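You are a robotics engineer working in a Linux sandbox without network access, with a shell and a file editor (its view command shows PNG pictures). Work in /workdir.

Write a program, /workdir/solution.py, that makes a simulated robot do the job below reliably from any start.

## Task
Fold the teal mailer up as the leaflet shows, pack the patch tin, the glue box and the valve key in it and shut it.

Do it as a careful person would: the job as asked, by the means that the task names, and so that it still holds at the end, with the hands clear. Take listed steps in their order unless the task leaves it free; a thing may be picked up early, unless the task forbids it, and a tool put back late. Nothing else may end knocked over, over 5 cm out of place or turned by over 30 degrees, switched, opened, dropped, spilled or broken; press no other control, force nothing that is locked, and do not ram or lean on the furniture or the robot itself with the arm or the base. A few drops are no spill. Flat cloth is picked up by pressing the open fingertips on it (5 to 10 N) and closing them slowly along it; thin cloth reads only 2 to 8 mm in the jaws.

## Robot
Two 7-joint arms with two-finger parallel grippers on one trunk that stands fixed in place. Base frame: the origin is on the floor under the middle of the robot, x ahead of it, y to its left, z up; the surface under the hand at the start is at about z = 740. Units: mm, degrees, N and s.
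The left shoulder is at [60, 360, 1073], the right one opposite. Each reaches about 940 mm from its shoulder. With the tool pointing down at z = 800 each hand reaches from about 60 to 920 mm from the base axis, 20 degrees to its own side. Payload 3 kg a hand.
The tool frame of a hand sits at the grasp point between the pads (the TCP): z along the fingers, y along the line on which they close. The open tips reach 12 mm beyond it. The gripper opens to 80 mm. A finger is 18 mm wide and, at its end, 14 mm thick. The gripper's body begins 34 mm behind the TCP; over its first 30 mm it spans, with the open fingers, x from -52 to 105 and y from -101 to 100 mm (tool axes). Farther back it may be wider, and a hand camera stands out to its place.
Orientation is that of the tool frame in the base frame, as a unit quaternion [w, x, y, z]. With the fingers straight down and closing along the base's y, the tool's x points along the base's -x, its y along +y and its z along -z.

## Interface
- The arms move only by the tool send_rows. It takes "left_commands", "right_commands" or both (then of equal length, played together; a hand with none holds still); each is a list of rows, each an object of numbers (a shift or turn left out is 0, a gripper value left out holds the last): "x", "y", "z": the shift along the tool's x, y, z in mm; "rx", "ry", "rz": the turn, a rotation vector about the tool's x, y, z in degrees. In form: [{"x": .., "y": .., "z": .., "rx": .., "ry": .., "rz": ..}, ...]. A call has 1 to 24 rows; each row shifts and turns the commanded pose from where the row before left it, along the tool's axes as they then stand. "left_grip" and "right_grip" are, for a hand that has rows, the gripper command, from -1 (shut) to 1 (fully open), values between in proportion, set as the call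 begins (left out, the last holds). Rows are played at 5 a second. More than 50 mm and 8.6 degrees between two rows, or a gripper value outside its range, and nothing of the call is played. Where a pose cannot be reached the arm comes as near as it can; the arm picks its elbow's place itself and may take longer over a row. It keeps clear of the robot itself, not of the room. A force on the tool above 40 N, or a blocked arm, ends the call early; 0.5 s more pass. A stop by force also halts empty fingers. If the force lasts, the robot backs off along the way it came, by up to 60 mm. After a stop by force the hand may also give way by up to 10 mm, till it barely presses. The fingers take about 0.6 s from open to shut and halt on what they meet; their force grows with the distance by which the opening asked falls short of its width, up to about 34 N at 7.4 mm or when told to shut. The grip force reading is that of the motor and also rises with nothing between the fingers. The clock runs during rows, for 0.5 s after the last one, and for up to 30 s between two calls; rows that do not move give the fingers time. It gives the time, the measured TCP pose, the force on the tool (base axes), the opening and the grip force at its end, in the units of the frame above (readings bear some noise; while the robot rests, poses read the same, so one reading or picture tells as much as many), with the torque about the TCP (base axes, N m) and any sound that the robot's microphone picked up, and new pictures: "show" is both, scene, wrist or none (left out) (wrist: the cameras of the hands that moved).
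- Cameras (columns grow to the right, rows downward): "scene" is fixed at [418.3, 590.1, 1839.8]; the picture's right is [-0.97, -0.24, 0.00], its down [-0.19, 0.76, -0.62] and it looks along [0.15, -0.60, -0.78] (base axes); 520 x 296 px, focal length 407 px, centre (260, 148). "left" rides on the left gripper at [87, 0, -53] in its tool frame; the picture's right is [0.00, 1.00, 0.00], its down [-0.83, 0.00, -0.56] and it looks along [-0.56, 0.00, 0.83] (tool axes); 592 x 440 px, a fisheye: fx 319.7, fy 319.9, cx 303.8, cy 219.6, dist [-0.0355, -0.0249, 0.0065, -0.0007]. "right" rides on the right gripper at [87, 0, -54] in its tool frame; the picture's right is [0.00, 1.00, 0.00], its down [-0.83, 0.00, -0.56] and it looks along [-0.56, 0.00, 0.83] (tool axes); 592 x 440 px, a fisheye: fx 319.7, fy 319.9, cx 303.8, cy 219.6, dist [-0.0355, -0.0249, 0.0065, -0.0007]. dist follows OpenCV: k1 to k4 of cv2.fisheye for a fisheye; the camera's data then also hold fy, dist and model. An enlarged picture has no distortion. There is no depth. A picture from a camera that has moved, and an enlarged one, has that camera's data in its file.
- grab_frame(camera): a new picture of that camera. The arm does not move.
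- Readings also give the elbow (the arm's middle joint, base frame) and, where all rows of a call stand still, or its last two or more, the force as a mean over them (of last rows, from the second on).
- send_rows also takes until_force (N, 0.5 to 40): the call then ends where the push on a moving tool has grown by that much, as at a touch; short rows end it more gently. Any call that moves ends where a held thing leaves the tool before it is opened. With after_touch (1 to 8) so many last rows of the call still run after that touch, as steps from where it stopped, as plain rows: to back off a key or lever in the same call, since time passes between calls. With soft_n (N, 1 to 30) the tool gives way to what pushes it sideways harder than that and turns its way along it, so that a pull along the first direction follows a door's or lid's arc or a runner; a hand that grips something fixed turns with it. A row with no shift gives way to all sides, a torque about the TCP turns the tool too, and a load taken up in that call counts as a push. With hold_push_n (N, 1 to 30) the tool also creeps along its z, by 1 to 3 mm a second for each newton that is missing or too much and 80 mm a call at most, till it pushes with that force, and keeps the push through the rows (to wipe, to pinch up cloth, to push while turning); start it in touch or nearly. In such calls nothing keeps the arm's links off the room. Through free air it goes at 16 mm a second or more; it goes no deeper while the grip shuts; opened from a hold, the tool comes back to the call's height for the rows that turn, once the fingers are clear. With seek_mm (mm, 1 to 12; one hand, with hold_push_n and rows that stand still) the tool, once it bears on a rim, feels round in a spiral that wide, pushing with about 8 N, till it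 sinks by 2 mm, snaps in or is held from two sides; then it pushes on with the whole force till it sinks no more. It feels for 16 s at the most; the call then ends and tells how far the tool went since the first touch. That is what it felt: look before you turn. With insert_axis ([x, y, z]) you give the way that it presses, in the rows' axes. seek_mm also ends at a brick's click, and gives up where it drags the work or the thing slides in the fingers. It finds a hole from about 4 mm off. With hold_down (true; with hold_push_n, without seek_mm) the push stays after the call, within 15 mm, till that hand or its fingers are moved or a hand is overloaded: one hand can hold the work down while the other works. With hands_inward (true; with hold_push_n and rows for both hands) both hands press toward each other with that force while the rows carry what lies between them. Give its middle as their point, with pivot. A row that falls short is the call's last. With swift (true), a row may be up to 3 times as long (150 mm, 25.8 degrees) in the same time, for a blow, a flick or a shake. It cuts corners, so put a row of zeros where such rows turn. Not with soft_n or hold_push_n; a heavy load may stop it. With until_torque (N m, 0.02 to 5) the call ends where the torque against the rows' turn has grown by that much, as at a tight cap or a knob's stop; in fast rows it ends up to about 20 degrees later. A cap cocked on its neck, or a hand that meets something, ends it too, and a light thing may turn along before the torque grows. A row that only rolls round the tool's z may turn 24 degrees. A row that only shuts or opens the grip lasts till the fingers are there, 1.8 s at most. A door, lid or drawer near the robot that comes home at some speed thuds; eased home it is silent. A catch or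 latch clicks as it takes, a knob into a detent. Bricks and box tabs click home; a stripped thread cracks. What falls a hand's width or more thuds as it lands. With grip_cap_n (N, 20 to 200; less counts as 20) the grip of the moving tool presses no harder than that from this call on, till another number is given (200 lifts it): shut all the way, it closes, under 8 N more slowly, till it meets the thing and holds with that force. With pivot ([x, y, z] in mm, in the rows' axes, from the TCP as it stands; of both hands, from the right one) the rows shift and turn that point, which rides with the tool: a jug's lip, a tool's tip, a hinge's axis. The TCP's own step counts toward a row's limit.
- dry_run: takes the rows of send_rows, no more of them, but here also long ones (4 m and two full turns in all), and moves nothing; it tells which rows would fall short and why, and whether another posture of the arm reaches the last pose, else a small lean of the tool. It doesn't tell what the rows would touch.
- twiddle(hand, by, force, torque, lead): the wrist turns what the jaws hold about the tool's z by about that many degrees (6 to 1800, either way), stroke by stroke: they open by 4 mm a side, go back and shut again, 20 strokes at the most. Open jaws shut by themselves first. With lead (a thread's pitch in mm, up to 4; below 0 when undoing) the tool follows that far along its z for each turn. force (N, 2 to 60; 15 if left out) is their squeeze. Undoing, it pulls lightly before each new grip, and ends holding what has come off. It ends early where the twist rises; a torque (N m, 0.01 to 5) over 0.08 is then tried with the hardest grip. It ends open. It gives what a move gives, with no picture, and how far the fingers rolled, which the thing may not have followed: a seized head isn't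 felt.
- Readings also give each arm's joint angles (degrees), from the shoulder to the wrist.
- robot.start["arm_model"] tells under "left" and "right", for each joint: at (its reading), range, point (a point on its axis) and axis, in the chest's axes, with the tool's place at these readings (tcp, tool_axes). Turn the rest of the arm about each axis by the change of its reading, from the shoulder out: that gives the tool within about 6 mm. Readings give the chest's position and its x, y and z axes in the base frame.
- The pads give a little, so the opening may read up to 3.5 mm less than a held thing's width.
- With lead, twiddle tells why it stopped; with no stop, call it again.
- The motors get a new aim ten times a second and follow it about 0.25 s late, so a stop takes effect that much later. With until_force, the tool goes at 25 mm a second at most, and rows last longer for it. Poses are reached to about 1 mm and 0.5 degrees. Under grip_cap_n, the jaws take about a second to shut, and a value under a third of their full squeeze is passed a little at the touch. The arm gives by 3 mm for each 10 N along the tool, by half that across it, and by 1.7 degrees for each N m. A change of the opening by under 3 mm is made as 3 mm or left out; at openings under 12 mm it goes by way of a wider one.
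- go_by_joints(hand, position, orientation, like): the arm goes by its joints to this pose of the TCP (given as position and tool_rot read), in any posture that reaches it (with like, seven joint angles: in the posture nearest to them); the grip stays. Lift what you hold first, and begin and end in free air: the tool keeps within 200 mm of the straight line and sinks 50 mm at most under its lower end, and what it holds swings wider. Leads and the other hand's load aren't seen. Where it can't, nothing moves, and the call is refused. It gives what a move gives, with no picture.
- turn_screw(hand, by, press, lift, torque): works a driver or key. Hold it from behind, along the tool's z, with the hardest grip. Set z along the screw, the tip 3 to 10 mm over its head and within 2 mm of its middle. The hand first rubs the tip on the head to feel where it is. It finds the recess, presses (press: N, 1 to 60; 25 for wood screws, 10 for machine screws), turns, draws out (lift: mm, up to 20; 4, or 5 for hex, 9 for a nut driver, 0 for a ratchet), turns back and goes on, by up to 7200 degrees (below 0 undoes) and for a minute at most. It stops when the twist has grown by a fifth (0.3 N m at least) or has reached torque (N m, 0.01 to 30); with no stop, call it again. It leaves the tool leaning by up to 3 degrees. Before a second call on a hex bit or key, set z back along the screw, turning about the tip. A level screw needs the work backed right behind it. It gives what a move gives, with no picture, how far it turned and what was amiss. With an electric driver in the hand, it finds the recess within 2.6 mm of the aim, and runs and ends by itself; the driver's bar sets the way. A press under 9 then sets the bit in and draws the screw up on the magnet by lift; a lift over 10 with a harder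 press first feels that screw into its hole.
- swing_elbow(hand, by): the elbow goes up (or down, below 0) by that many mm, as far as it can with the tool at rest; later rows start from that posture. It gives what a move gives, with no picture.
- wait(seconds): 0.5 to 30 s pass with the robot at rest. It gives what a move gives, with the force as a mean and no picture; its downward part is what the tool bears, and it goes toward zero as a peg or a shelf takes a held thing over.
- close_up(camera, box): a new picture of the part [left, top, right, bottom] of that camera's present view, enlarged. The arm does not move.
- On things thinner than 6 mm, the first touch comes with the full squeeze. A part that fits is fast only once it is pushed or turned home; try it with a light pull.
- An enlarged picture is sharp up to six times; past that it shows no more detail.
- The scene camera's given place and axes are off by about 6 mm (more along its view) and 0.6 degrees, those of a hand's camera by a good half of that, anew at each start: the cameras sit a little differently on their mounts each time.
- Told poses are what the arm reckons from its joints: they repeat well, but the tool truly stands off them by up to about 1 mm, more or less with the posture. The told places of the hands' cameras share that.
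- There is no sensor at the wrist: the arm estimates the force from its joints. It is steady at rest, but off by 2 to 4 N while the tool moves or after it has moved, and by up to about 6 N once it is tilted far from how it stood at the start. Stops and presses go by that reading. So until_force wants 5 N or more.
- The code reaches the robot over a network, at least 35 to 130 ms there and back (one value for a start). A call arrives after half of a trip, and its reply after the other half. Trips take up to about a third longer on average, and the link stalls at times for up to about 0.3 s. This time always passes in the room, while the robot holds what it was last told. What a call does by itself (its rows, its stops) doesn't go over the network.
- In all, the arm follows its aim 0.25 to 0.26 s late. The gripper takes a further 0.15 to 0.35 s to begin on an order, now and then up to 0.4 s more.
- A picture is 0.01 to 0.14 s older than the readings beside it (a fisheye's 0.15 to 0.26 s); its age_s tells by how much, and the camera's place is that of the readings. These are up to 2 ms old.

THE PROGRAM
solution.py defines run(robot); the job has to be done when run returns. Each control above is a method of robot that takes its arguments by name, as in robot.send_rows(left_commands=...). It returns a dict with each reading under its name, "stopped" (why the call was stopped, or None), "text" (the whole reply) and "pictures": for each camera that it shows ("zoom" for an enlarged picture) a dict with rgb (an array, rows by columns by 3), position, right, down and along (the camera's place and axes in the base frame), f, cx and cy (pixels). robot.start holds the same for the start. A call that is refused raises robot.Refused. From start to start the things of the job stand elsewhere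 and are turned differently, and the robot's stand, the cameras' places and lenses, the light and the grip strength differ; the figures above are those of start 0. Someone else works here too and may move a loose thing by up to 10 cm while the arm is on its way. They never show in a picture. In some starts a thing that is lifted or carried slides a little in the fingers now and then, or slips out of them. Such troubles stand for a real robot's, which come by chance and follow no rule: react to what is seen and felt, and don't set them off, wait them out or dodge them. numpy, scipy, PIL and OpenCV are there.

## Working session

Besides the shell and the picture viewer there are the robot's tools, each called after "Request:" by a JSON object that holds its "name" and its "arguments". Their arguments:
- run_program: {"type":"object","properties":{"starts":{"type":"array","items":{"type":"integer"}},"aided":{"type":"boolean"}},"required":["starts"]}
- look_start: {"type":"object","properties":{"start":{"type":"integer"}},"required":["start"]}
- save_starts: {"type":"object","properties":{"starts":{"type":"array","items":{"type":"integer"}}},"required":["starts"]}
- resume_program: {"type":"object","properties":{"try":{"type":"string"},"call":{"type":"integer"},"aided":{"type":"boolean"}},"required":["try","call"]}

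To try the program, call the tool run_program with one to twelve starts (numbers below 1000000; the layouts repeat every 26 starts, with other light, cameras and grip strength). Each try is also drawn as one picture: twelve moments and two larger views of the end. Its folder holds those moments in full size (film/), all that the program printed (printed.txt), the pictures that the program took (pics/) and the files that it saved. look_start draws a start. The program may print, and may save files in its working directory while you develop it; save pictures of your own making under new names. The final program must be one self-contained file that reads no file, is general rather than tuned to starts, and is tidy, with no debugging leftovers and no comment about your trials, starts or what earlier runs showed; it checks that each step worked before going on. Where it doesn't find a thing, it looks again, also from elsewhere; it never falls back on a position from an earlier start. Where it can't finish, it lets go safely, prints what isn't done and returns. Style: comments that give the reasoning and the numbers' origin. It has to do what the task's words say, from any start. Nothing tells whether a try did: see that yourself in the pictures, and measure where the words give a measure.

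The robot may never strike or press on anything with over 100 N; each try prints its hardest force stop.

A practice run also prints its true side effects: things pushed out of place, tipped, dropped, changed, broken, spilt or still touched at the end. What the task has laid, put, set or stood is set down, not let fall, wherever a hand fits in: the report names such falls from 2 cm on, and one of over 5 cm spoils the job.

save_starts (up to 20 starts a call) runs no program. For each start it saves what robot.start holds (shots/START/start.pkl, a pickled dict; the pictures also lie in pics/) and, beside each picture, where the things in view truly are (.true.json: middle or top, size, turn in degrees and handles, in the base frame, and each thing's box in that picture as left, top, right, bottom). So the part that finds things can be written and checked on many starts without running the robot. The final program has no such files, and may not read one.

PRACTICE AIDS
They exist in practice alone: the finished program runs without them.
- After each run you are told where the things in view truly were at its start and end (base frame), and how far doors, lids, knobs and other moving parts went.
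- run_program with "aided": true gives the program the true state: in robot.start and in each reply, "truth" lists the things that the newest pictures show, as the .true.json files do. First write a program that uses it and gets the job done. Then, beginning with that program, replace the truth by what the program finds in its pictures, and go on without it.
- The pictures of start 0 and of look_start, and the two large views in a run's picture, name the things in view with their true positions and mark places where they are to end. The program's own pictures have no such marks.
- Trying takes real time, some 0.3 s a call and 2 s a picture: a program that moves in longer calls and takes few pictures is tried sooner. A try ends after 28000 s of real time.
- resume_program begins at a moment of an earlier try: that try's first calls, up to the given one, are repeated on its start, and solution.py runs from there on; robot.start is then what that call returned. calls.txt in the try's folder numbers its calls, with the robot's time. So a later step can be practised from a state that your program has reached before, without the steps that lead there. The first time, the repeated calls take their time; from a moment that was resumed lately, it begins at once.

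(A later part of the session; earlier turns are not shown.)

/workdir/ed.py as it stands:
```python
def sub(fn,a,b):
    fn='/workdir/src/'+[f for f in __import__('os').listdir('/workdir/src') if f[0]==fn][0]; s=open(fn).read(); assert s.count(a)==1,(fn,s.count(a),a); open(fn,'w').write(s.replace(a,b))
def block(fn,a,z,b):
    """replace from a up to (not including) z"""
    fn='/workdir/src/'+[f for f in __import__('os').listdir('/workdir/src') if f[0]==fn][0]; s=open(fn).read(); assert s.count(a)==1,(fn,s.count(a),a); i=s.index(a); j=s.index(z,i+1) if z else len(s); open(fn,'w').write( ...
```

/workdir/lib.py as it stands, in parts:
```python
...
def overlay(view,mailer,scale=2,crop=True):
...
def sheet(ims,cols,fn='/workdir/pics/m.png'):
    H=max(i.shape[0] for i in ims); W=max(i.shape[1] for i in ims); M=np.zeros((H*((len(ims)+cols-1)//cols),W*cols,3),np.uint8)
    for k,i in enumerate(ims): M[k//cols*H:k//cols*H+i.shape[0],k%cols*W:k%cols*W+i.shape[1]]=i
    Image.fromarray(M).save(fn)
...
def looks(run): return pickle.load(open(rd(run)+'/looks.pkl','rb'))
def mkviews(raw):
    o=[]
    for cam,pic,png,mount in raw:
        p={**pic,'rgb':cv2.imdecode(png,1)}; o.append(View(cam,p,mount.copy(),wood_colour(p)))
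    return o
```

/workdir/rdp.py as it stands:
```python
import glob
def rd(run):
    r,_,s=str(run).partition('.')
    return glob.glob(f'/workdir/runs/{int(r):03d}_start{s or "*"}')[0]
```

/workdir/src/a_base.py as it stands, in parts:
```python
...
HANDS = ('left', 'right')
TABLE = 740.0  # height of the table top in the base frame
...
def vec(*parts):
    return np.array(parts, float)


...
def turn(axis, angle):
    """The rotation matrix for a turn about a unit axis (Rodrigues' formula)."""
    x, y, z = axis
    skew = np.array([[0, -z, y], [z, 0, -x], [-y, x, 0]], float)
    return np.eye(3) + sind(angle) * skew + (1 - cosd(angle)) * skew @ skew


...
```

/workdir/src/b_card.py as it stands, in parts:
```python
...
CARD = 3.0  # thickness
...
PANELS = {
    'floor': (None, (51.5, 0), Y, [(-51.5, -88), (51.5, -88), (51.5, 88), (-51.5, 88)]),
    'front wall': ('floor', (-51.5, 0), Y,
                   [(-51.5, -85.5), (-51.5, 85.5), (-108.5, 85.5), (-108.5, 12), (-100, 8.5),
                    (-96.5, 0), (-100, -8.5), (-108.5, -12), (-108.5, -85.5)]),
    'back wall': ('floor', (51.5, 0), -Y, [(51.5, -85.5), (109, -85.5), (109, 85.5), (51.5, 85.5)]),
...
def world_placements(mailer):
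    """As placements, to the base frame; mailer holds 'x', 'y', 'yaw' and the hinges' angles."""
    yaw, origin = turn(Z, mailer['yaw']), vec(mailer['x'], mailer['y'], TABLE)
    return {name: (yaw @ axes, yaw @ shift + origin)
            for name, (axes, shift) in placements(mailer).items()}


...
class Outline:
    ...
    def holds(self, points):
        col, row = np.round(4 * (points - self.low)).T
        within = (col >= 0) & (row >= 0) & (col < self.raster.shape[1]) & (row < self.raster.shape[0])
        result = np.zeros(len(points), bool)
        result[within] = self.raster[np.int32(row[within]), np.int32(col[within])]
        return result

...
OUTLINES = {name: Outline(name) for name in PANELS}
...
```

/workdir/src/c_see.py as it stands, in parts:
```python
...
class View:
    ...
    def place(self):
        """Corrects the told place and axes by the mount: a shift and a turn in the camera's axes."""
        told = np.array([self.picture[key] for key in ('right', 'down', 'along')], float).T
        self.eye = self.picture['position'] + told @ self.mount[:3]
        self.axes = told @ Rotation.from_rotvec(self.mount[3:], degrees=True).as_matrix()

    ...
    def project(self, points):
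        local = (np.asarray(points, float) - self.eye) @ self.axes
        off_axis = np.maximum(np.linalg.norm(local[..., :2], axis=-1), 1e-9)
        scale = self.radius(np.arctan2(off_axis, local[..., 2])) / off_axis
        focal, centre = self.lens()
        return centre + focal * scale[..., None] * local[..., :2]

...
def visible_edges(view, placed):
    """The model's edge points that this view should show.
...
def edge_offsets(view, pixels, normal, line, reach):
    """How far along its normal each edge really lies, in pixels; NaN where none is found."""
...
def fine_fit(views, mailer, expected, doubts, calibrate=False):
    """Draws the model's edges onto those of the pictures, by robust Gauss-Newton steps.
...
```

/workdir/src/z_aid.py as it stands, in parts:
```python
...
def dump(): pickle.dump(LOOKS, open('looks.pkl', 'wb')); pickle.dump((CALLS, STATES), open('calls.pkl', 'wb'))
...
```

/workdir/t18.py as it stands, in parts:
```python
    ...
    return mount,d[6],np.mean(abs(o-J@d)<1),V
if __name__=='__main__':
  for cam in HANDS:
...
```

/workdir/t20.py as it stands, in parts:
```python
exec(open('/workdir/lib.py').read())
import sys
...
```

View /workdir/pics/m.png

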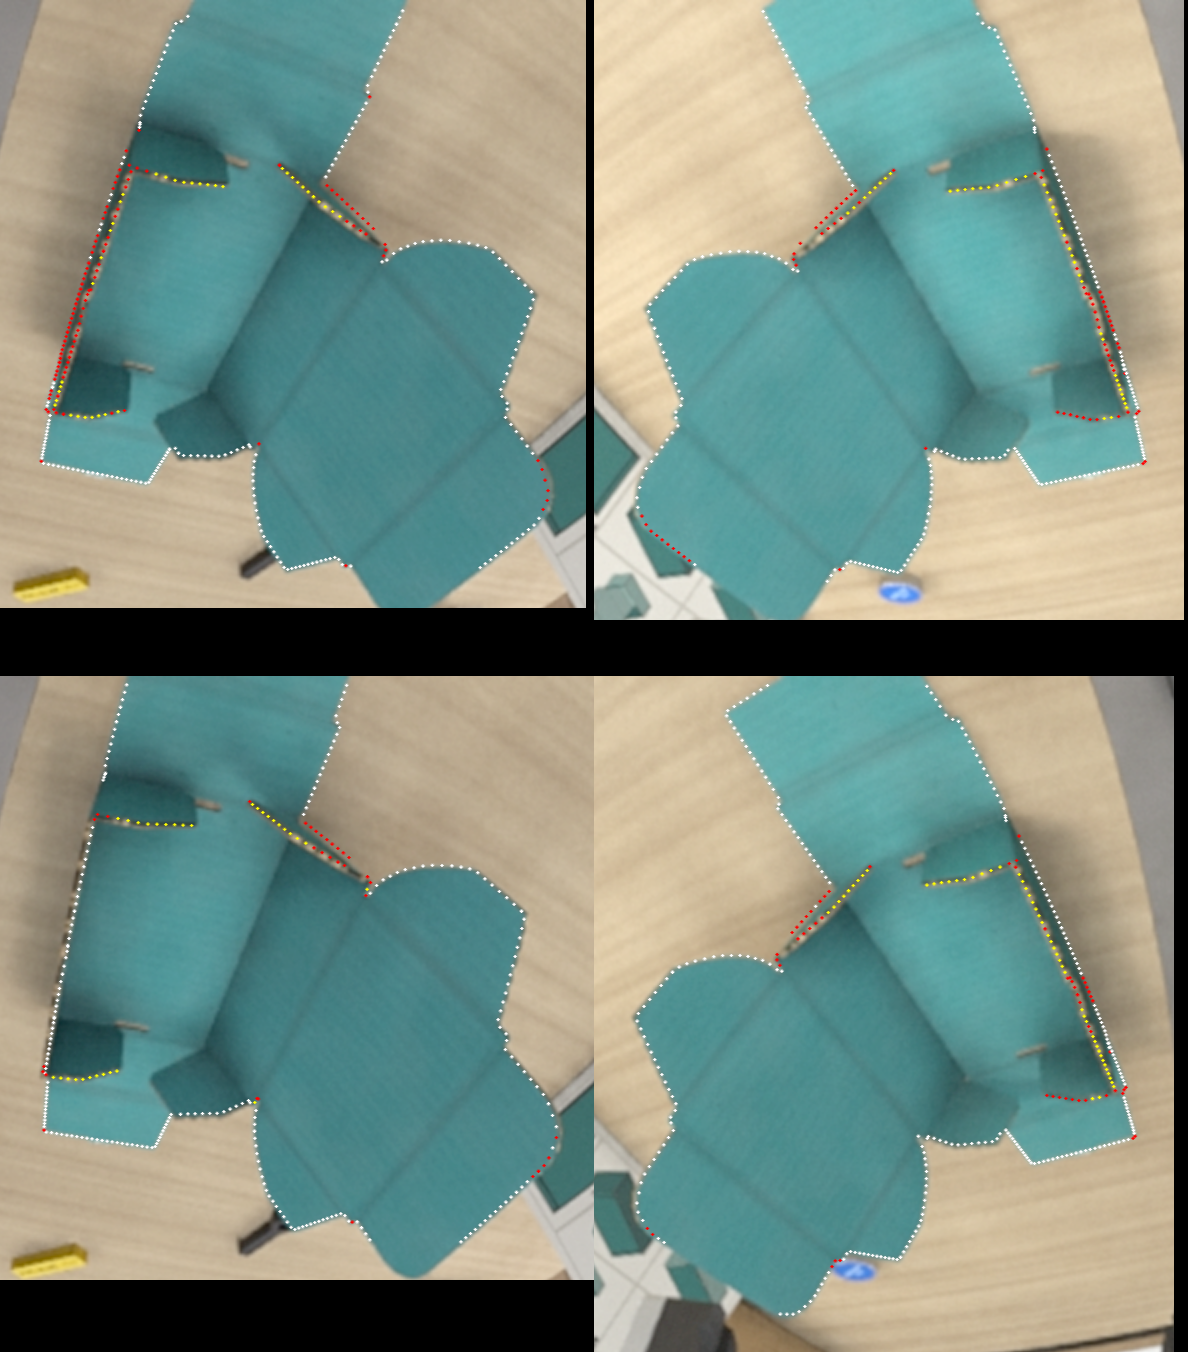

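```bash
cd /workdir && cat > ba.py <<'EOF'
exec(open('/workdir/lib.py').read())
import sys
# correspondences: (run, look, view) -> panel, flat uvz, normal, measured pixel
def state(l): return {**l['est'],**l['truth']}
def gather(run,sel=None):
    out=[]
    for i,l in enumerate(looks(run)):
        if l['kind'] not in('look','cal') or not l['truth'] or (sel and i not in sel): continue
        st=state(l)
        if st['lid']>50: continue
        for v in mkviews(l['views']):
            # free mount per view, only to find the edges
            keep=v.mount.copy()
            m,q=fine_fit([v],st,st,{'x':.1,'y':.1,'yaw':.1,**{n:(.1 if n in l['truth'] else 3) for n in PANELS}},calibrate=True)
            placed=world_placements(m); panel,pts,nrm,line=visible_edges(v,placed)
            if len(pts)<20: continue
            px=v.project(pts); off=edge_offsets(v,px,nrm,line,3); ok=~np.isnan(off)
            P=list(placed.values()); uvz=np.array([(p-P[k][1])@P[k][0] for p,k in zip(pts,panel)])
            v.mount=keep; v.place()
            out.append(dict(run=run,i=i,cam=v.camera,pic={k:x for k,x in v.picture.items() if k!='rgb'},mount=keep,panel=panel[ok],uvz=uvz[ok],nrm=nrm[ok],line=line[ok],px=(px+off[:,None]*nrm)[ok],st=m,truth=l['truth'],kind=l['kind']))
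    return out
if __name__=='__main__':
    for r in sys.argv[1:]: pickle.dump(gather(r),open(f'/workdir/corr_{r}.pkl','wb'))
EOF
(python ba.py 64.1 64.4 & python ba.py 64.15 63.1; wait); ls -la corr_*
```

```text
-rw-r--r-- 1 agent agent 984011 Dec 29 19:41 corr_63.1.pkl
-rw-r--r-- 1 agent agent 967631 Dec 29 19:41 corr_64.1.pkl
-rw-r--r-- 1 agent agent 812500 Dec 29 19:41 corr_64.15.pkl
-rw-r--r-- 1 agent agent 732738 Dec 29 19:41 corr_64.4.pkl
```

```bash
cd /workdir && cat > ba2.py <<'EOF'
exec(open('/workdir/lib.py').read())
import sys, scipy.sparse as sp, scipy.sparse.linalg as spl
NAMES=list(PANELS)
def load(runs): return [c for r in runs for c in pickle.load(open(f'/workdir/corr_{r}.pkl','rb'))]
class Cam(View):
    def __init__(s,pic,mount): s.picture=pic; s.mount=mount; s.place()
def seg_of(c):
    o=[]
    for k,p in zip(c['panel'],c['uvz']):
        n=NAMES[k]; C=np.array(PANELS[n][3],float); D=np.roll(C,-1,0)-C
        t=np.clip(((p[:2]-C)*D).sum(1)/(D*D).sum(1),0,1); d=np.linalg.norm(C+t[:,None]*D-p[:2],axis=1); j=int(np.argmin(d))
        nn=D[j,::-1]*(1,-1)/np.linalg.norm(D[j])
        if OUTLINES[n].holds((C[j]+.5*D[j]+.8*nn)[None])[0]: nn=-nn
        nm=n.replace('left ','').replace('right ','')
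        a,b=C[j].copy(),C[j]+D[j]; 
        if a[1]+b[1]<0: a[1]*=-1; b[1]*=-1
        a,b=sorted([tuple(a),tuple(b)])
        o.append((f'{nm} {a[0]:g},{a[1]:g}-{b[0]:g},{b[1]:g}',nn))
    return o
def solve(CS,glob,verbose=True,iters=4):
    val={}; sig={}; pri={}
    def add(k,v,s,p=None):
        if k not in val: val[k]=v; sig[k]=s; pri[k]=v if p is None else p
    for c in CS:
        lay=c['run']
        for j in range(6): add(('m',lay,c['cam'],j),c['mount'][j],3.5 if j<3 else .35,0.)
        if 'f' in glob: add(('f',lay,c['cam']),0.,.02)
        if 'cxy' in glob: add(('cx',lay,c['cam']),0.,3); add(('cy',lay,c['cam']),0.,3)
        if 'k1' in glob: add(('k1',lay,c['cam']),0.,.02)
        for k in ('x','y','yaw'): add(('p',lay,c['i'],k),c['truth'][k],.3 if k!='yaw' else .2)
        for n in PANELS: add(('p',lay,c['i'],n),c['truth'].get(n,c['st'][n]),(.1 if n in c['truth'] else 3) if n!='floor' else (.5 if c['truth']['floor']>1 else .05))
        if 'seg' in glob:
            c['seg']=c.get('seg') or seg_of(c)
            for s,_ in c['seg']: add(('s',s),0.,1.5)
    for g,s in (('bias',1),('dz',2),('su',.02),('sv',.02),('thick',1),('lbias',1)):
        if g in glob: add((g,),0.,s)
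    if 'hinge' in glob:
        for n in PANELS:
            if n!='floor': add(('h',n.replace('left ','').replace('right ','')),0.,1.5)
    keys=list(val); idx={k:i for i,k in enumerate(keys)}
    def pred(c,d=None):
        g=lambda *k: val.get(k,0.)+(d[1] if d and d[0]==k else 0)
        lay=c['run']; st={k:g('p',lay,c['i'],k) for k in ['x','y','yaw']+NAMES}
        sc=vec(1+g('su'),1+g('sv'),1)
        placed={None:(np.eye(3),np.zeros(3))}
        for name,(parent,hinge,axis,_) in PANELS.items():
            outer,origin=placed[parent]; h=vec(*hinge,CARD/2)*sc
            h=h+g('h',name.replace('left ','').replace('right ',''))*np.sign(h)*(1,1,0) if name!='floor' else h
            fold=turn(axis,st[name]); placed[name]=outer@fold,outer@(h-fold@h)+origin
        uvz=c['uvz']*sc; uvz[:,2]+=g('thick')*(uvz[:,2]-1.5)/3
        if 'seg' in glob: uvz[:,:2]+=c['sn']*c['sv'](g)[:,None]
        A=np.array([placed[n][0] for n in NAMES])[c['panel']]; O=np.array([placed[n][1] for n in NAMES])[c['panel']]
        pts=(np.einsum('nij,nj->ni',A,uvz)+O)@turn(Z,st['yaw']).T+(st['x'],st['y'],TABLE+g('dz'))
        pic=dict(c['pic']); pic['f']=pic['f']*(1+g('f',lay,c['cam'])); pic['fy']=pic['fy']*(1+g('f',lay,c['cam'])); pic['cx']+=g('cx',lay,c['cam']); pic['cy']+=g('cy',lay,c['cam']); pic['dist']=[pic['dist'][0]+g('k1',lay,c['cam']),*pic['dist'][1:]]
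        px=Cam(pic,vec(*[g('m',lay,c['cam'],j) for j in range(6)])).project(pts)
        return np.sum((px-c['px'])*c['nrm'],1)+g('bias')*~c['line']+g('lbias')*c['line']
    for c in CS:
        if 'seg' in glob:
            c['sn']=np.array([n for _,n in c['seg']]); u,inv=np.unique([s for s,_ in c['seg']],return_inverse=True); c['su_']=u; c['inv']=inv
            c['sv']=lambda g,u=u,inv=inv: np.array([g('s',str(s)) for s in u])[inv]
    for it in range(iters):
        H=np.diag([sig[k]**-2. for k in keys]); b=np.array([(pri[k]-val[k])/sig[k]**2 for k in keys]); R=[]
        for c in CS:
            r=pred(c); c['r']=r; R.append(r); lay=c['run']
            if it==iters-1: continue
            if it==0 or 'J' not in c:
                ks=[k for k in keys if (k[0]=='p' and k[1]==lay and k[2]==c['i']) or (k[0] in('m','f','cx','cy','k1') and k[1]==lay and k[2]==c['cam']) or len(k)==1 or k[0]=='h' or (k[0]=='s' and k[1] in c['su_'])]
                c['ks']=[idx[k] for k in ks]; c['J']=np.array([(pred(c,(k,sig[k]*.01))-r)/(sig[k]*.01) for k in ks]).T
            w=1/(1+(r/(1.0 if it<1 else .6))**2)/1.0**2; J=c['J']; H[np.ix_(c['ks'],c['ks'])]+=(J.T*w)@J; b[c['ks']]-=(J.T*w)@r
        if it<iters-1:
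            for k,s in zip(keys,np.linalg.solve(H,b)): val[k]+=s
    R=np.concatenate(R); pe=np.array([[val[k]-pri[k] for k in [('p',c['run'],c['i'],a) for a in ('x','y','yaw')]] for c in CS])
    print(glob,'median %.3f  <1: %.3f'%(np.median(abs(R)),np.mean(abs(R)<1)),'pose rms',np.sqrt((pe**2).mean(0)))
    print('   ',{k[0] if len(k)==1 else k[1:] if k[0]=='h' else k:round(float(v),4) for k,v in val.items() if len(k)==1 or k[0] in('h','f','cx','cy','k1')})
    for lay in sorted({c['run'] for c in CS}):
        print('   ',lay,*[vec(*[val['m',lay,h,j] for j in range(6)]) for h in HANDS])
    return val
if __name__=='__main__':
    CS=load(['64.1','64.15','64.4'])
    for g in sys.argv[1:]:
        val=solve(CS,g.split(','),iters=6)
        for k,v in val.items():
            if k[0]=='s' and abs(v)>.0: print('     ',k[1],round(v,2),sum(sum(s==k[1] for s,_ in c['seg']) for c in CS))
EOF
time python ba2.py none bias bias,dz bias,f bias,su,sv bias,dz,su,sv,thick,f,cxy,k1
```

```text
['none'] median 0.263  <1: 0.893 pose rms [0.44 0.34 0.13]
    {}
    64.1 [-1.64 -5.55  6.78 -0.15  0.25  0.26] [ 1.58 -4.86 -3.21 -0.25  0.39 -0.04]
    64.15 [ 1.95 -1.75  0.26  0.14  0.16 -0.19] [ 0.85 -4.1  -1.81  0.05 -0.2  -0.21]
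    64.4 [-1.57  1.53  2.69 -0.47  0.22 -0.01] [ 2.3  -2.29  4.46  0.11 -0.24 -0.14]
['bias'] median 0.263  <1: 0.893 pose rms [0.44 0.34 0.13]
    {'bias': -0.0025}
    64.1 [-1.64 -5.56  6.79 -0.15  0.26  0.26] [ 1.58 -4.86 -3.2  -0.25  0.39 -0.04]
    64.15 [ 1.95 -1.75  0.26  0.14  0.16 -0.19] [ 0.85 -4.09 -1.8   0.05 -0.2  -0.21]
    64.4 [-1.57  1.52  2.7  -0.47  0.22 -0.01] [ 2.3  -2.28  4.47  0.11 -0.24 -0.14]
['bias', 'dz'] median 0.251  <1: 0.924 pose rms [0.36 0.36 0.13]
    {'bias': -0.0205, 'dz': 3.6724}
    64.1 [-1.8  -2.8   4.55 -0.16  0.26  0.29] [ 1.81 -2.32 -5.67 -0.25  0.35 -0.04]
    64.15 [ 1.47  0.5  -2.24  0.11  0.19 -0.14] [ 1.16 -2.15 -4.41 -0.   -0.21 -0.27]
    64.4 [-1.63  3.52  0.3  -0.54  0.19 -0.08] [ 1.63 -1.02  1.98 -0.02 -0.12 -0.16]
['bias', 'f'] median 0.263  <1: 0.893 pose rms [0.44 0.34 0.13]
    {('f', '64.1', 'left'): -0.0003, ('f', '64.1', 'right'): -0.0014, ('f', '64.15', 'left'): 0.0003, ('f', '64.15', 'right'): 0.0013, ('f', '64.4', 'left'): 0.0018, ('f', '64.4', 'right'): -0.0002, 'bias': -0.0047}
    64.1 [-1.65 -5.55  6.93 -0.15  0.25  0.26] [ 1.56 -4.8  -2.63 -0.24  0.39 -0.03]
    64.15 [ 1.94 -1.74  0.13  0.14  0.16 -0.19] [ 0.91 -4.15 -2.31  0.05 -0.21 -0.22]
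    64.4 [-1.63  1.48  1.92 -0.48  0.23 -0.01] [ 2.33 -2.27  4.55  0.11 -0.25 -0.14]
['bias', 'su', 'sv'] median 0.254  <1: 0.917 pose rms [0.36 0.28 0.12]
    {'bias': -0.1863, 'su': 0.012, 'sv': 0.0109}
    64.1 [-1.79 -3.71  3.55 -0.01  0.28  0.27] [ 1.93 -3.06 -6.57 -0.1   0.31 -0.01]
    64.15 [ 1.58 -0.02 -2.97  0.27  0.19 -0.19] [ 1.14 -2.69 -5.22  0.16 -0.22 -0.22]
    64.4 [-1.85  2.99 -0.38 -0.37  0.24 -0.13] [ 1.98 -1.17  1.26  0.22 -0.16 -0.15]
['bias', 'dz', 'su', 'sv', 'thick', 'f', 'cxy', 'k1'] median 0.211  <1: 0.952 pose rms [0.27 0.34 0.12]
    {('f', '64.1', 'left'): -0.0002, ('cx', '64.1', 'left'): 0.9099, ('cy', '64.1', 'left'): 1.029, ('k1', '64.1', 'left'): 0.0079, ('f', '64.1', 'right'): -0.0015, ('cx', '64.1', 'right'): 0.3018, ('cy', '64.1', 'right'): 2.5291, ('k1', '64.1', 'right'): 0.0057, ('f', '64.15', 'left'): 0.0014, ('cx', '64.15', 'left'): 0.7706, ('cy', '64.15', 'left'): 2.6238, ('k1', '64.15', 'left'): 0.0063, ('f', '64.15', 'right'): 0.004, ('cx', '64.15', 'right'): 0.8923, ('cy', '64.15', 'right'): 3.8338, ('k1', '64.15', 'right'): 0.0054, ('f', '64.4', 'left'): 0.0009, ('cx', '64.4', 'left'): 0.0418, ('cy', '64.4', 'left'): -1.904, ('k1', '64.4', 'left'): 0.0028, ('f', '64.4', 'right'): 0.0033, ('cx', '64.4', 'right'): 0.0182, ('cy', '64.4', 'right'): 0.7069, ('k1', '64.4', 'right'): 0.0012, 'bias': -0.0331, 'dz': 2.8484, 'su': 0.0063, 'sv': 0.0053, 'thick': -1.7434}
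    64.1 [-2.61 -2.    2.79 -0.17  0.55  0.33] [ 2.59 -1.36 -6.58 -0.53  0.27 -0.08]
    64.15 [ 0.83  1.56 -4.52 -0.17  0.42 -0.1 ] [ 1.96 -1.16 -7.53 -0.51 -0.16 -0.31]
    64.4 [-2.    2.99 -1.2  -0.15  0.26 -0.12] [ 2.06 -0.98 -0.24 -0.04 -0.17 -0.18]
real	0m13.776s
user	0m13.773s
sys	0m0.136s
```

```bash
cd /workdir && python ba2.py seg,hinge,dz,thick,lbias 2>&1 | cut -c1-1200; python ba2.py seg,hinge,thick,lbias seg,hinge,dz seg,hinge 2>&1 | grep -v '^      ' | cut -c1-700
```

```text
['seg', 'hinge', 'dz', 'thick', 'lbias'] median 0.168  <1: 0.969 pose rms [0.26 0.34 0.12]
    {'dz': 2.6322, 'thick': -0.573, 'lbias': 0.0008, ('front wall',): -0.4702, ('back wall',): 0.7755, ('lid',): 0.9619, ('tuck',): -0.3514, ('front ear',): -0.3023, ('back ear',): -0.7943, ('wing',): -0.6722, ('outer wall',): -0.4692, ('wall top',): -0.6836, ('inner wall',): 1.7323}
    64.1 [-1.45 -2.8   3.87 -0.09  0.25  0.24] [ 1.55 -2.39 -6.03 -0.2   0.32  0.01]
    64.15 [ 1.46  0.47 -2.9   0.16  0.2  -0.18] [ 0.92 -2.31 -5.06  0.04 -0.21 -0.22]
    64.4 [-1.98  3.35 -0.26 -0.49  0.25 -0.12] [ 1.76 -0.94  1.35  0.07 -0.14 -0.15]
      front wall -108.5,12--100,8.5 0.66 278
      front wall -100,8.5--96.5,0 1.11 156
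      front wall -100,8.5--96.5,-0 1.19 149
      lid 109,77-209,77 0.49 575
      tuck 259,-51.5-259,51.5 1.52 2600
      tuck 253,65.5-259,51.5 1.8 671
      tuck 239,71.5-253,65.5 1.16 685
      tuck 209,71.5-239,71.5 0.4 1637
      front ear -58.5,131.5--54.5,128 -0.11 134
      front ear -91,131.5--58.5,131.5 0.34 1077
      front ear -104.5,107.5--91,131.5 0.42 989
      front ear -106,85--104.5,107.5 0.92 845
      back ear 58.5,131.5-91,131.5 0.23 1514
      back ear 91,131.5-104.5,107.5 0.66 1164
      back ear 104.5,107.5-106,85 1.2 958
      wing 112,77-114.5,88 -0.47 240
      wing 114.5,88-122,100 -0.25 727
      wing 122,100-133,111 -0.26 736
      wing 133,111-146,120 -0.16 738
      wing 146,120-154,124 0.32 487
      wing 154,124-184,124 1.2 1677
      wing 184,124-201,77 1.37 2808
      outer wall 52.5,88-52.5,146 0.28 1171
      outer wall -52.5,146-52.5,146 0.64 316
      outer wall -52.5,88--52.5,146 0.03 1226
      wall top 48.5,146-48.5,153 0.1 194
      wall top -48.5,146--48.5,153 -0.1 168
      inner wall 45.3,207.5-48.3,153 0.38 2336
      inner wall -45.3,207.5-45.3,207.5 1.24 2741
      inner wall -48.3,153--45.3,207.5 0.0 1609
      front wall -108.5,85.5--51.5,85.5 -0.29 288
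      front wall -108.5,12--108.5,85.5 0.37 3167
      back wall 51.5,85.5-109,85.5 -0.35 216
      lid 209,-77-209,77 0.18 244
      wall top -48.5,153-48.5,153 -0.27 2
      back ear 54.5,128-58.5,131.5 -0.64 160
      back wall 109,-85.5-109,85.5 -0.36 204
      floor 51.5,-88-51.5,88 -0.04 19
      floor -51.5,-88--51.5,88 -0.73 77
      front ear -54.5,85--54.5,128 -0.83 393
      back ear 54.5,85-54.5,128 0.57 42
      front wall -51.5,-85.5--51.5,85.5 -1.75 1501
      front ear -106,85--54.5,85 1.05 115
      back ear 54.5,85-106,85 -0.48 84
      outer wall -52.5,88-52.5,88 -0.14 605
      wall top -48.5,146-48.5,146 0.45 608
      tuck 209,-71.5-209,71.5 0.15 207
      wing 112,77-201,77 0.34 66
['seg', 'hinge', 'thick', 'lbias'] median 0.176  <1: 0.959 pose rms [0.28 0.28 0.13]
    {'thick': -0.3038, 'lbias': 0.0092, ('front wall',): -0.679, ('back wall',): 0.9816, ('lid',): 2.17, ('tuck',): 0.5769, ('front ear',): -0.4445, ('back ear',): -0.7247, ('wing',): -0.5959, ('outer wall',): -0.6052, ('wall top',): -0.42, ('inner wall',): 1.6694}
    64.1 [-1.11 -3.87  4.49 -0.02  0.25  0.21] [ 1.28 -3.17 -5.19 -0.12  0.33  0.04]
    64.15 [ 1.8  -0.34 -2.15  0.24  0.2  -0.21] [ 0.76 -2.9  -4.19  0.14 -0.22 -0.19]
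    64.4 [-1.79  2.67  0.49 -0.39  0.27 -0.12] [ 2.06 -1.39  2.25  0.2  -0.21 -0.15]
['seg', 'hinge', 'dz'] median 0.169  <1: 0.969 pose rms [0.29 0.34 0.13]
    {'dz': 2.4731, ('front wall',): -0.5025, ('back wall',): 0.7362, ('lid',): 2.1169, ('tuck',): -0.523, ('front ear',): -0.3818, ('back ear',): -0.8224, ('wing',): -0.6348, ('outer wall',): -0.7387, ('wall top',): -0.7947, ('inner wall',): 1.3283}
    64.1 [-1.23 -2.9   3.79 -0.1   0.22  0.22] [ 1.39 -2.45 -6.14 -0.21  0.35  0.03]
    64.15 [ 1.61  0.4  -2.99  0.15  0.18 -0.2 ] [ 0.81 -2.33 -5.18  0.03 -0.19 -0.21]
    64.4 [-1.93  3.39 -0.44 -0.49  0.24 -0.12] [ 1.74 -0.89  1.21  0.07 -0.13 -0.15]
['seg', 'hinge'] median 0.176  <1: 0.959 pose rms [0.3  0.28 0.13]
    {('front wall',): -0.6976, ('back wall',): 0.9592, ('lid',): 2.7065, ('tuck',): 0.4451, ('front ear',): -0.4787, ('back ear',): -0.7514, ('wing',): -0.5807, ('outer wall',): -0.7411, ('wall top',): -0.4894, ('inner wall',): 1.4622}
    64.1 [-0.99 -3.9   4.43 -0.03  0.23  0.2 ] [ 1.18 -3.2  -5.27 -0.13  0.34  0.05]
    64.15 [ 1.88 -0.37 -2.22  0.23  0.19 -0.22] [ 0.71 -2.89 -4.28  0.13 -0.21 -0.19]
    64.4 [-1.77  2.72  0.38 -0.4   0.27 -0.12] [ 2.04 -1.35  2.14  0.19 -0.21 -0.15]
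```

```bash
cd /workdir && cat > t21.py <<'EOF'
import json,glob,numpy as np,collections
np.set_printoptions(precision=2,suppress=True,linewidth=200)
D=collections.defaultdict(list)
for s in range(26):
    T={}
    for f in glob.glob(f'shots/{s}/**/*.true.json',recursive=True):
        j=json.load(open(f)); j=j if isinstance(j,list) else j.get('things',j)
        T.update({t['name']:t for t in j})
    m=T.get('teal mailer')
    if not m: continue
    if s==1: print(m); print(T['teal mailer lid']); print(T['teal mailer inside'])
    # yaw from all parts: symmetric pairs
    pts=[(np.array(T[n]['centre'][:2])-np.array(T[n.replace('left','right')]['centre'][:2])) for n in T if 'left' in n and n.replace('left','right') in T]
    if not pts: continue
    v=np.sum(pts,0); v/=np.linalg.norm(v); u=np.array([v[1],-v[0]]); c=np.array(m['centre'][:2])
    for n,t in T.items():
        if n.startswith('teal mailer '):
            for k in ('centre','pivot'):
                if k in t:
                    p=np.array(t[k]); d=p[:2]-c; D[n.replace('left ','').replace('right ','')[12:],k].append((d@u,abs(d@v),p[2]-740))
            if 'size' in t: D[n.replace('left ','').replace('right ','')[12:],'size'].append(t['size'])
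for k in sorted(D): print(k,len(D[k]),np.mean(D[k],0),np.std(D[k],0))
EOF
python t21.py
```

```text
{'name': 'teal mailer', 'centre': [470.0, -61.0, 742.0], 'size': [176.0, 103.0, 3.0], 'yaw': -106.0, 'tilt': 0, 'foot_top_z': [740.0, 743.0], 'box': [68, -100, 298, 69]}
{'name': 'teal mailer lid', 'centre': [624.0, -105.0, 741.0], 'moves': 'turns', 'axis': [-0.27, -0.96, 0.0], 'pivot': [576.0, -91.0, 741.0], 'now': 0.0, 'shut_open': [90.0, 0.0], 'box': [87, 42, 243, 183]}
{'name': 'teal mailer inside', 'top': [474.0, -62.0, 743.0], 'size': [132.0, 76.0], 'yaw': -106.0}
('back ear', 'centre') 38 [ 79.04 107.41   1.18] [0.34 0.41 0.39]
('back ear', 'pivot') 38 [81.28 84.87  1.05] [0.38 0.48 0.22]
('back wall', 'centre') 13 [80.91  0.34  1.  ] [0.38 0.28 0.  ]
('back wall', 'pivot') 13 [51.68  0.17  2.  ] [0.43 0.16 0.  ]
('front ear', 'centre') 42 [-79.07 107.42   1.93] [0.4  0.39 0.26]
('front ear', 'pivot') 42 [-81.24  84.93   1.86] [0.34 0.38 0.35]
('front wall', 'centre') 18 [-80.29   0.25   1.83] [0.47 0.19 0.37]
('front wall', 'pivot') 18 [-51.56   0.4    2.  ] [0.32 0.26 0.  ]
('inner wall', 'centre') 48 [  0.01 181.36   2.  ] [0.41 0.45 0.  ]
('inner wall', 'pivot') 48 [  0.06 153.05   2.  ] [0.41 0.4  0.  ]
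('inside', 'size') 26 [132.  76.] [0. 0.]
('lid', 'centre') 8 [159.72   0.45   1.  ] [0.37 0.19 0.  ]
('lid', 'pivot') 8 [109.9    0.36   1.  ] [0.23 0.34 0.  ]
('lid wing', 'centre') 21 [159.77  98.27   1.  ] [0.27 0.39 0.  ]
('lid wing', 'pivot') 21 [157.73  77.13   1.  ] [0.39 0.52 0.  ]
('outer wall', 'centre') 46 [ -0.02 117.51   2.  ] [0.33 0.41 0.  ]
('outer wall', 'pivot') 46 [ 0.03 88.27  2.  ] [0.41 0.42 0.  ]
('tuck flap', 'centre') 4 [234.87   0.7    1.  ] [0.18 0.25 0.  ]
('tuck flap', 'pivot') 4 [209.52   0.69   1.  ] [0.31 0.22 0.  ]
('wall top', 'centre') 47 [ -0.04 149.84   2.  ] [0.37 0.4  0.  ]
('wall top', 'pivot') 47 [ -0.   146.22   2.  ] [0.43 0.47 0.  ]
```

```bash
cd /workdir && cat > e2.py <<'EOF'
from ed import *
block('b',"CARD = 3.0","PANELS.update({",'''CARD = 3.0  # thickness
WALL_U = 51.5  # the front and back creases lie at -u and +u
WALL_V = 88.2  # the side creases
LID_CREASE, TUCK_CREASE, TUCK_END = 110.0, 209.5, 260.3
EAR_CREASE, WING_CREASE, ROLL_CREASE, FLAP_END = 85.0, 77.0, 153.2, 208.6


def mirrored(half):
    return half + [(u, -v) for u, v in reversed(half) if v]


EAR = [(54.3, 85), (54.3, 127.5), (58.5, 131.7), (91.4, 131.7), (105.3, 107.7), (107, 85)]
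WING = [(112.5, 77), (115, 88), (122.3, 100), (133.2, 111), (146, 120), (154, 125), (185, 125),
        (202.4, 77)]
PANELS = {
    'floor': (None, (51.5, 0), Y, mirrored([(-51.5, 88.2), (51.5, 88.2)])),
    'front wall': ('floor', (-51.5, 0), Y, mirrored(
        [(-97.5, 0), (-100.7, 8), (-109, 11.3), (-109, 85.2), (-51.5, 85.2)])),
    'back wall': ('floor', (51.5, 0), -Y, mirrored([(51.5, 85.2), (110, 85.2)])),
    'lid': ('back wall', (110, 0), -Y, mirrored([(110, 77), (209.5, 77)])),
    'tuck': ('lid', (209.5, 0), -Y, mirrored([(209.5, 72), (240, 72), (254.3, 66.3), (260.3, 52)])),
}
SIDE_PANELS = {  # those of the left side; the right side is their mirror image
    'front ear': ('front wall', 85, [(-u, v) for u, v in EAR]),
    'back ear': ('back wall', 85, EAR),
    'wing': ('lid', 77, WING),
    'outer wall': ('floor', 88.2, [(-52.7, 88.2), (52.7, 88.2), (52.7, 146.3), (-52.7, 146.3)]),
    'wall top': ('outer wall', 146.3, [(-48.5, 146.3), (48.5, 146.3), (48.5, 153.2), (-48.5, 153.2)]),
    'inner wall': ('wall top', 153.2, [(-48.5, 153.2), (48.5, 153.2), (45.5, 208.6), (-45.5, 208.6)]),
}
''')
EOF
python e2.py; sed -i 's/^def mirrored(half)/def both_halves(half)/; s/ mirrored(\[/ both_halves([/; s/ mirrored($/ both_halves(/' src/b_card.py; grep -n 'both_halves\|mirrored' src/b_card.py
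(python ba.py 64.1 64.4 & python ba.py 64.15 63.1; wait); python ba2.py none dz dz,thick,bias su,sv seg,dz seg | cut -c1-300
```

```text
15:def both_halves(half):
23:    'floor': (None, (51.5, 0), Y, both_halves([(-51.5, 88.2), (51.5, 88.2)])),
24:    'front wall': ('floor', (-51.5, 0), Y, both_halves(
26:    'back wall': ('floor', (51.5, 0), -Y, both_halves([(51.5, 85.2), (110, 85.2)])),
27:    'lid': ('back wall', (110, 0), -Y, both_halves([(110, 77), (209.5, 77)])),
28:    'tuck': ('lid', (209.5, 0), -Y, both_halves([(209.5, 72), (240, 72), (254.3, 66.3), (260.3, 52)])),
['none'] median 0.216  <1: 0.926 pose rms [0.4  0.31 0.13]
    {}
    64.1 [-1.5  -4.5   5.07 -0.08  0.25  0.24] [ 1.5  -3.93 -4.95 -0.19  0.37 -0.  ]
    64.15 [ 1.81 -0.98 -1.41  0.18  0.18 -0.2 ] [ 0.87 -3.28 -3.53  0.11 -0.2  -0.2 ]
    64.4 [-1.68  2.28  1.2  -0.43  0.23 -0.09] [ 2.25 -1.59  2.96  0.18 -0.22 -0.14]
['dz'] median 0.211  <1: 0.946 pose rms [0.33 0.35 0.13]
    {'dz': 2.6287}
    64.1 [-1.75 -2.61  3.45 -0.09  0.26  0.29] [ 1.8  -2.22 -6.74 -0.21  0.33 -0.02]
    64.15 [ 1.37  0.59 -3.21  0.15  0.19 -0.15] [ 1.13 -2.13 -5.51  0.04 -0.21 -0.25]
    64.4 [-1.9   3.64 -0.5  -0.47  0.23 -0.12] [ 1.76 -0.89  1.1   0.06 -0.12 -0.16]
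['dz', 'thick', 'bias'] median 0.191  <1: 0.961 pose rms [0.27 0.35 0.13]
    {'bias': -0.0224, 'dz': 2.7982, 'thick': -1.4582}
    64.1 [-2.47 -2.39  3.69 -0.05  0.36  0.33] [ 2.29 -2.07 -6.28 -0.17  0.25 -0.07]
    64.15 [ 0.86  0.81 -2.97  0.2   0.27 -0.12] [ 1.48 -1.99 -5.16  0.07 -0.26 -0.27]
    64.4 [-2.13  3.42  0.03 -0.45  0.26 -0.1 ] [ 1.95 -1.11  1.62  0.08 -0.16 -0.15]
['su', 'sv'] median 0.215  <1: 0.929 pose rms [0.36 0.29 0.13]
    {'su': 0.0045, 'sv': 0.0039}
    64.1 [-1.53 -3.79  3.61 -0.03  0.25  0.25] [ 1.59 -3.24 -6.46 -0.14  0.35  0.01]
    64.15 [ 1.61 -0.31 -2.87  0.22  0.19 -0.19] [ 0.99 -2.92 -5.12  0.12 -0.21 -0.21]
    64.4 [-1.82  2.89 -0.17 -0.39  0.24 -0.14] [ 2.06 -1.33  1.5   0.19 -0.18 -0.15]
['seg', 'dz'] median 0.175  <1: 0.965 pose rms [0.27 0.37 0.13]
    {'dz': 2.3819}
    64.1 [-1.69 -2.68  2.89 -0.09  0.24  0.24] [ 1.71 -2.24 -7.1  -0.2   0.34  0.02]
    64.15 [ 1.43  0.58 -3.81  0.15  0.17 -0.19] [ 0.96 -2.22 -6.08  0.04 -0.18 -0.21]
    64.4 [-2.04  3.6  -1.12 -0.48  0.23 -0.16] [ 1.66 -0.94  0.44  0.07 -0.09 -0.14]
      front wall -100.7,8--97.5,0 0.8 154
      front wall -109,11.3--100.7,8 0.11 278
      front wall -100.7,8--97.5,-0 0.87 149
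      lid 110,77-209.5,77 0.69 519
      tuck 209.5,72-240,72 0.1 1640
      tuck 240,72-254.3,66.3 0.3 683
      tuck 254.3,66.3-260.3,52 0.37 672
      tuck 260.3,-52-260.3,52 0.18 2700
      front ear -58.5,131.7--54.3,127.5 -0.31 131
      front ear -91.4,131.7--58.5,131.7 0.47 1080
      front ear -105.3,107.7--91.4,131.7 0.53 990
      front ear -107,85--105.3,107.7 0.72 852
      back ear 58.5,131.7-91.4,131.7 0.37 1513
      back ear 91.4,131.7-105.3,107.7 0.08 1162
      back ear 105.3,107.7-107,85 0.21 958
      wing 112.5,77-115,88 0.16 224
      wing 115,88-122.3,100 0.24 725
      wing 122.3,100-133.2,111 0.15 736
      wing 133.2,111-146,120 0.15 739
      wing 146,120-154,125 0.12 487
      wing 154,125-185,125 0.56 1677
      wing 185,125-202.4,77 0.19 2809
      outer wall 52.7,88.2-52.7,146.3 -0.34 1184
      outer wall -52.7,146.3-52.7,146.3 0.71 312
      outer wall -52.7,88.2--52.7,146.3 0.36 1277
      wall top 48.5,146.3-48.5,153.2 -0.21 196
      wall top -48.5,146.3--48.5,153.2 0.47 174
      inner wall 45.5,208.6-48.5,153.2 -0.17 2333
      inner wall -45.5,208.6-45.5,208.6 0.56 2733
      inner wall -48.5,153.2--45.5,208.6 0.33 1625
      front wall -109,11.3--109,85.2 0.54 3148
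      front wall -109,85.2--51.5,85.2 0.07 248
      back wall 51.5,85.2-110,85.2 0.07 194
      lid 209.5,-77-209.5,77 -0.18 231
      wall top -48.5,153.2-48.5,153.2 -0.26 2
      back ear 54.3,127.5-58.5,131.7 -0.25 142
      back wall 110,-85.2-110,85.2 -1.12 151
      floor 51.5,-88.2-51.5,88.2 -0.18 14
      front ear -54.3,85--54.3,127.5 -2.01 385
      back ear 54.3,85-54.3,127.5 0.55 36
      front wall -51.5,-85.2--51.5,85.2 -3.4 1519
      floor -51.5,-88.2--51.5,88.2 -0.66 77
      front ear -107,85--54.3,85 0.8 101
      back ear 54.3,85-107,85 -2.47 90
      outer wall -52.7,88.2-52.7,88.2 -2.7 605
      wall top -48.5,146.3-48.5,146.3 -0.98 609
      tuck 209.5,-72-209.5,72 -0.28 213
      wing 112.5,77-202.4,77 -0.08 66
['seg'] median 0.182  <1: 0.958 pose rms [0.31 0.29 0.13]
    {}
    64.1 [-1.55 -3.59  3.39 -0.02  0.25  0.22] [ 1.62 -2.99 -6.43 -0.12  0.33  0.03]
    64.15 [ 1.47 -0.12 -3.2   0.23  0.2  -0.2 ] [ 1.03 -2.79 -5.38  0.12 -0.21 -0.2 ]
    64.4 [-2.02  2.95 -0.45 -0.39  0.26 -0.15] [ 2.06 -1.4   1.19  0.18 -0.17 -0.15]
      front wall -100.7,8--97.5,0 0.94 154
      front wall -109,11.3--100.7,8 0.14 278
      front wall -100.7,8--97.5,-0 0.99 149
      lid 110,77-209.5,77 0.85 519
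      tuck 209.5,72-240,72 0.22 1640
      tuck 240,72-254.3,66.3 0.75 683
      tuck 254.3,66.3-260.3,52 1.3 672
      tuck 260.3,-52-260.3,52 1.15 2700
      front ear -58.5,131.7--54.3,127.5 -0.17 131
      front ear -91.4,131.7--58.5,131.7 0.71 1080
      front ear -105.3,107.7--91.4,131.7 0.83 990
      front ear -107,85--105.3,107.7 0.96 852
      back ear 58.5,131.7-91.4,131.7 0.63 1513
      back ear 91.4,131.7-105.3,107.7 0.66 1162
      back ear 105.3,107.7-107,85 0.76 958
      wing 112.5,77-115,88 -0.42 224
      wing 115,88-122.3,100 -0.16 725
      wing 122.3,100-133.2,111 -0.14 736
      wing 133.2,111-146,120 -0.05 739
      wing 146,120-154,125 -0.05 487
      wing 154,125-185,125 0.78 1677
      wing 185,125-202.4,77 1.01 2809
      outer wall 52.7,88.2-52.7,146.3 0.06 1184
      outer wall -52.7,146.3-52.7,146.3 1.01 312
      outer wall -52.7,88.2--52.7,146.3 0.39 1277
      wall top 48.5,146.3-48.5,153.2 0.18 196
      wall top -48.5,146.3--48.5,153.2 0.48 174
      inner wall 45.5,208.6-48.5,153.2 0.23 2333
      inner wall -45.5,208.6-45.5,208.6 1.19 2733
      inner wall -48.5,153.2--45.5,208.6 0.33 1625
      front wall -109,11.3--109,85.2 0.71 3148
      front wall -109,85.2--51.5,85.2 0.23 248
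      back wall 51.5,85.2-110,85.2 0.25 194
      lid 209.5,-77-209.5,77 0.69 231
      wall top -48.5,153.2-48.5,153.2 -0.26 2
      back ear 54.3,127.5-58.5,131.7 -0.34 142
      back wall 110,-85.2-110,85.2 -0.63 151
      floor 51.5,-88.2-51.5,88.2 0.06 14
      front ear -54.3,85--54.3,127.5 -2.46 385
      back ear 54.3,85-54.3,127.5 0.32 36
      front wall -51.5,-85.2--51.5,85.2 -3.57 1519
      floor -51.5,-88.2--51.5,88.2 -0.57 77
      front ear -107,85--54.3,85 0.85 101
      back ear 54.3,85-107,85 -1.99 90
      outer wall -52.7,88.2-52.7,88.2 -2.68 605
      wall top -48.5,146.3-48.5,146.3 -0.09 609
      tuck 209.5,-72-209.5,72 -0.52 213
      wing 112.5,77-202.4,77 -0.41 66
```

```bash
cd /workdir && cat > t22.py <<'EOF'
exec(open('/workdir/lib.py').read())
import sys
L=looks(sys.argv[1]); ims=[]
M={'left':vec(-1.69,-2.68,2.89,-0.09,0.24,0.24),'right':vec(1.71,-2.24,-7.1,-0.2,0.34,0.02)}
TABLE=742.4
for i in sys.argv[2:]:
    l=L[int(i)]; st={**l['est'],**l['truth']}
    for v in mkviews(l['views']):
        v.mount=M[v.camera]; v.place(); ims.append(overlay(v,st,3))
sheet(ims,2)
EOF
python t22.py 64.1 39
```

```text
(no output)
```

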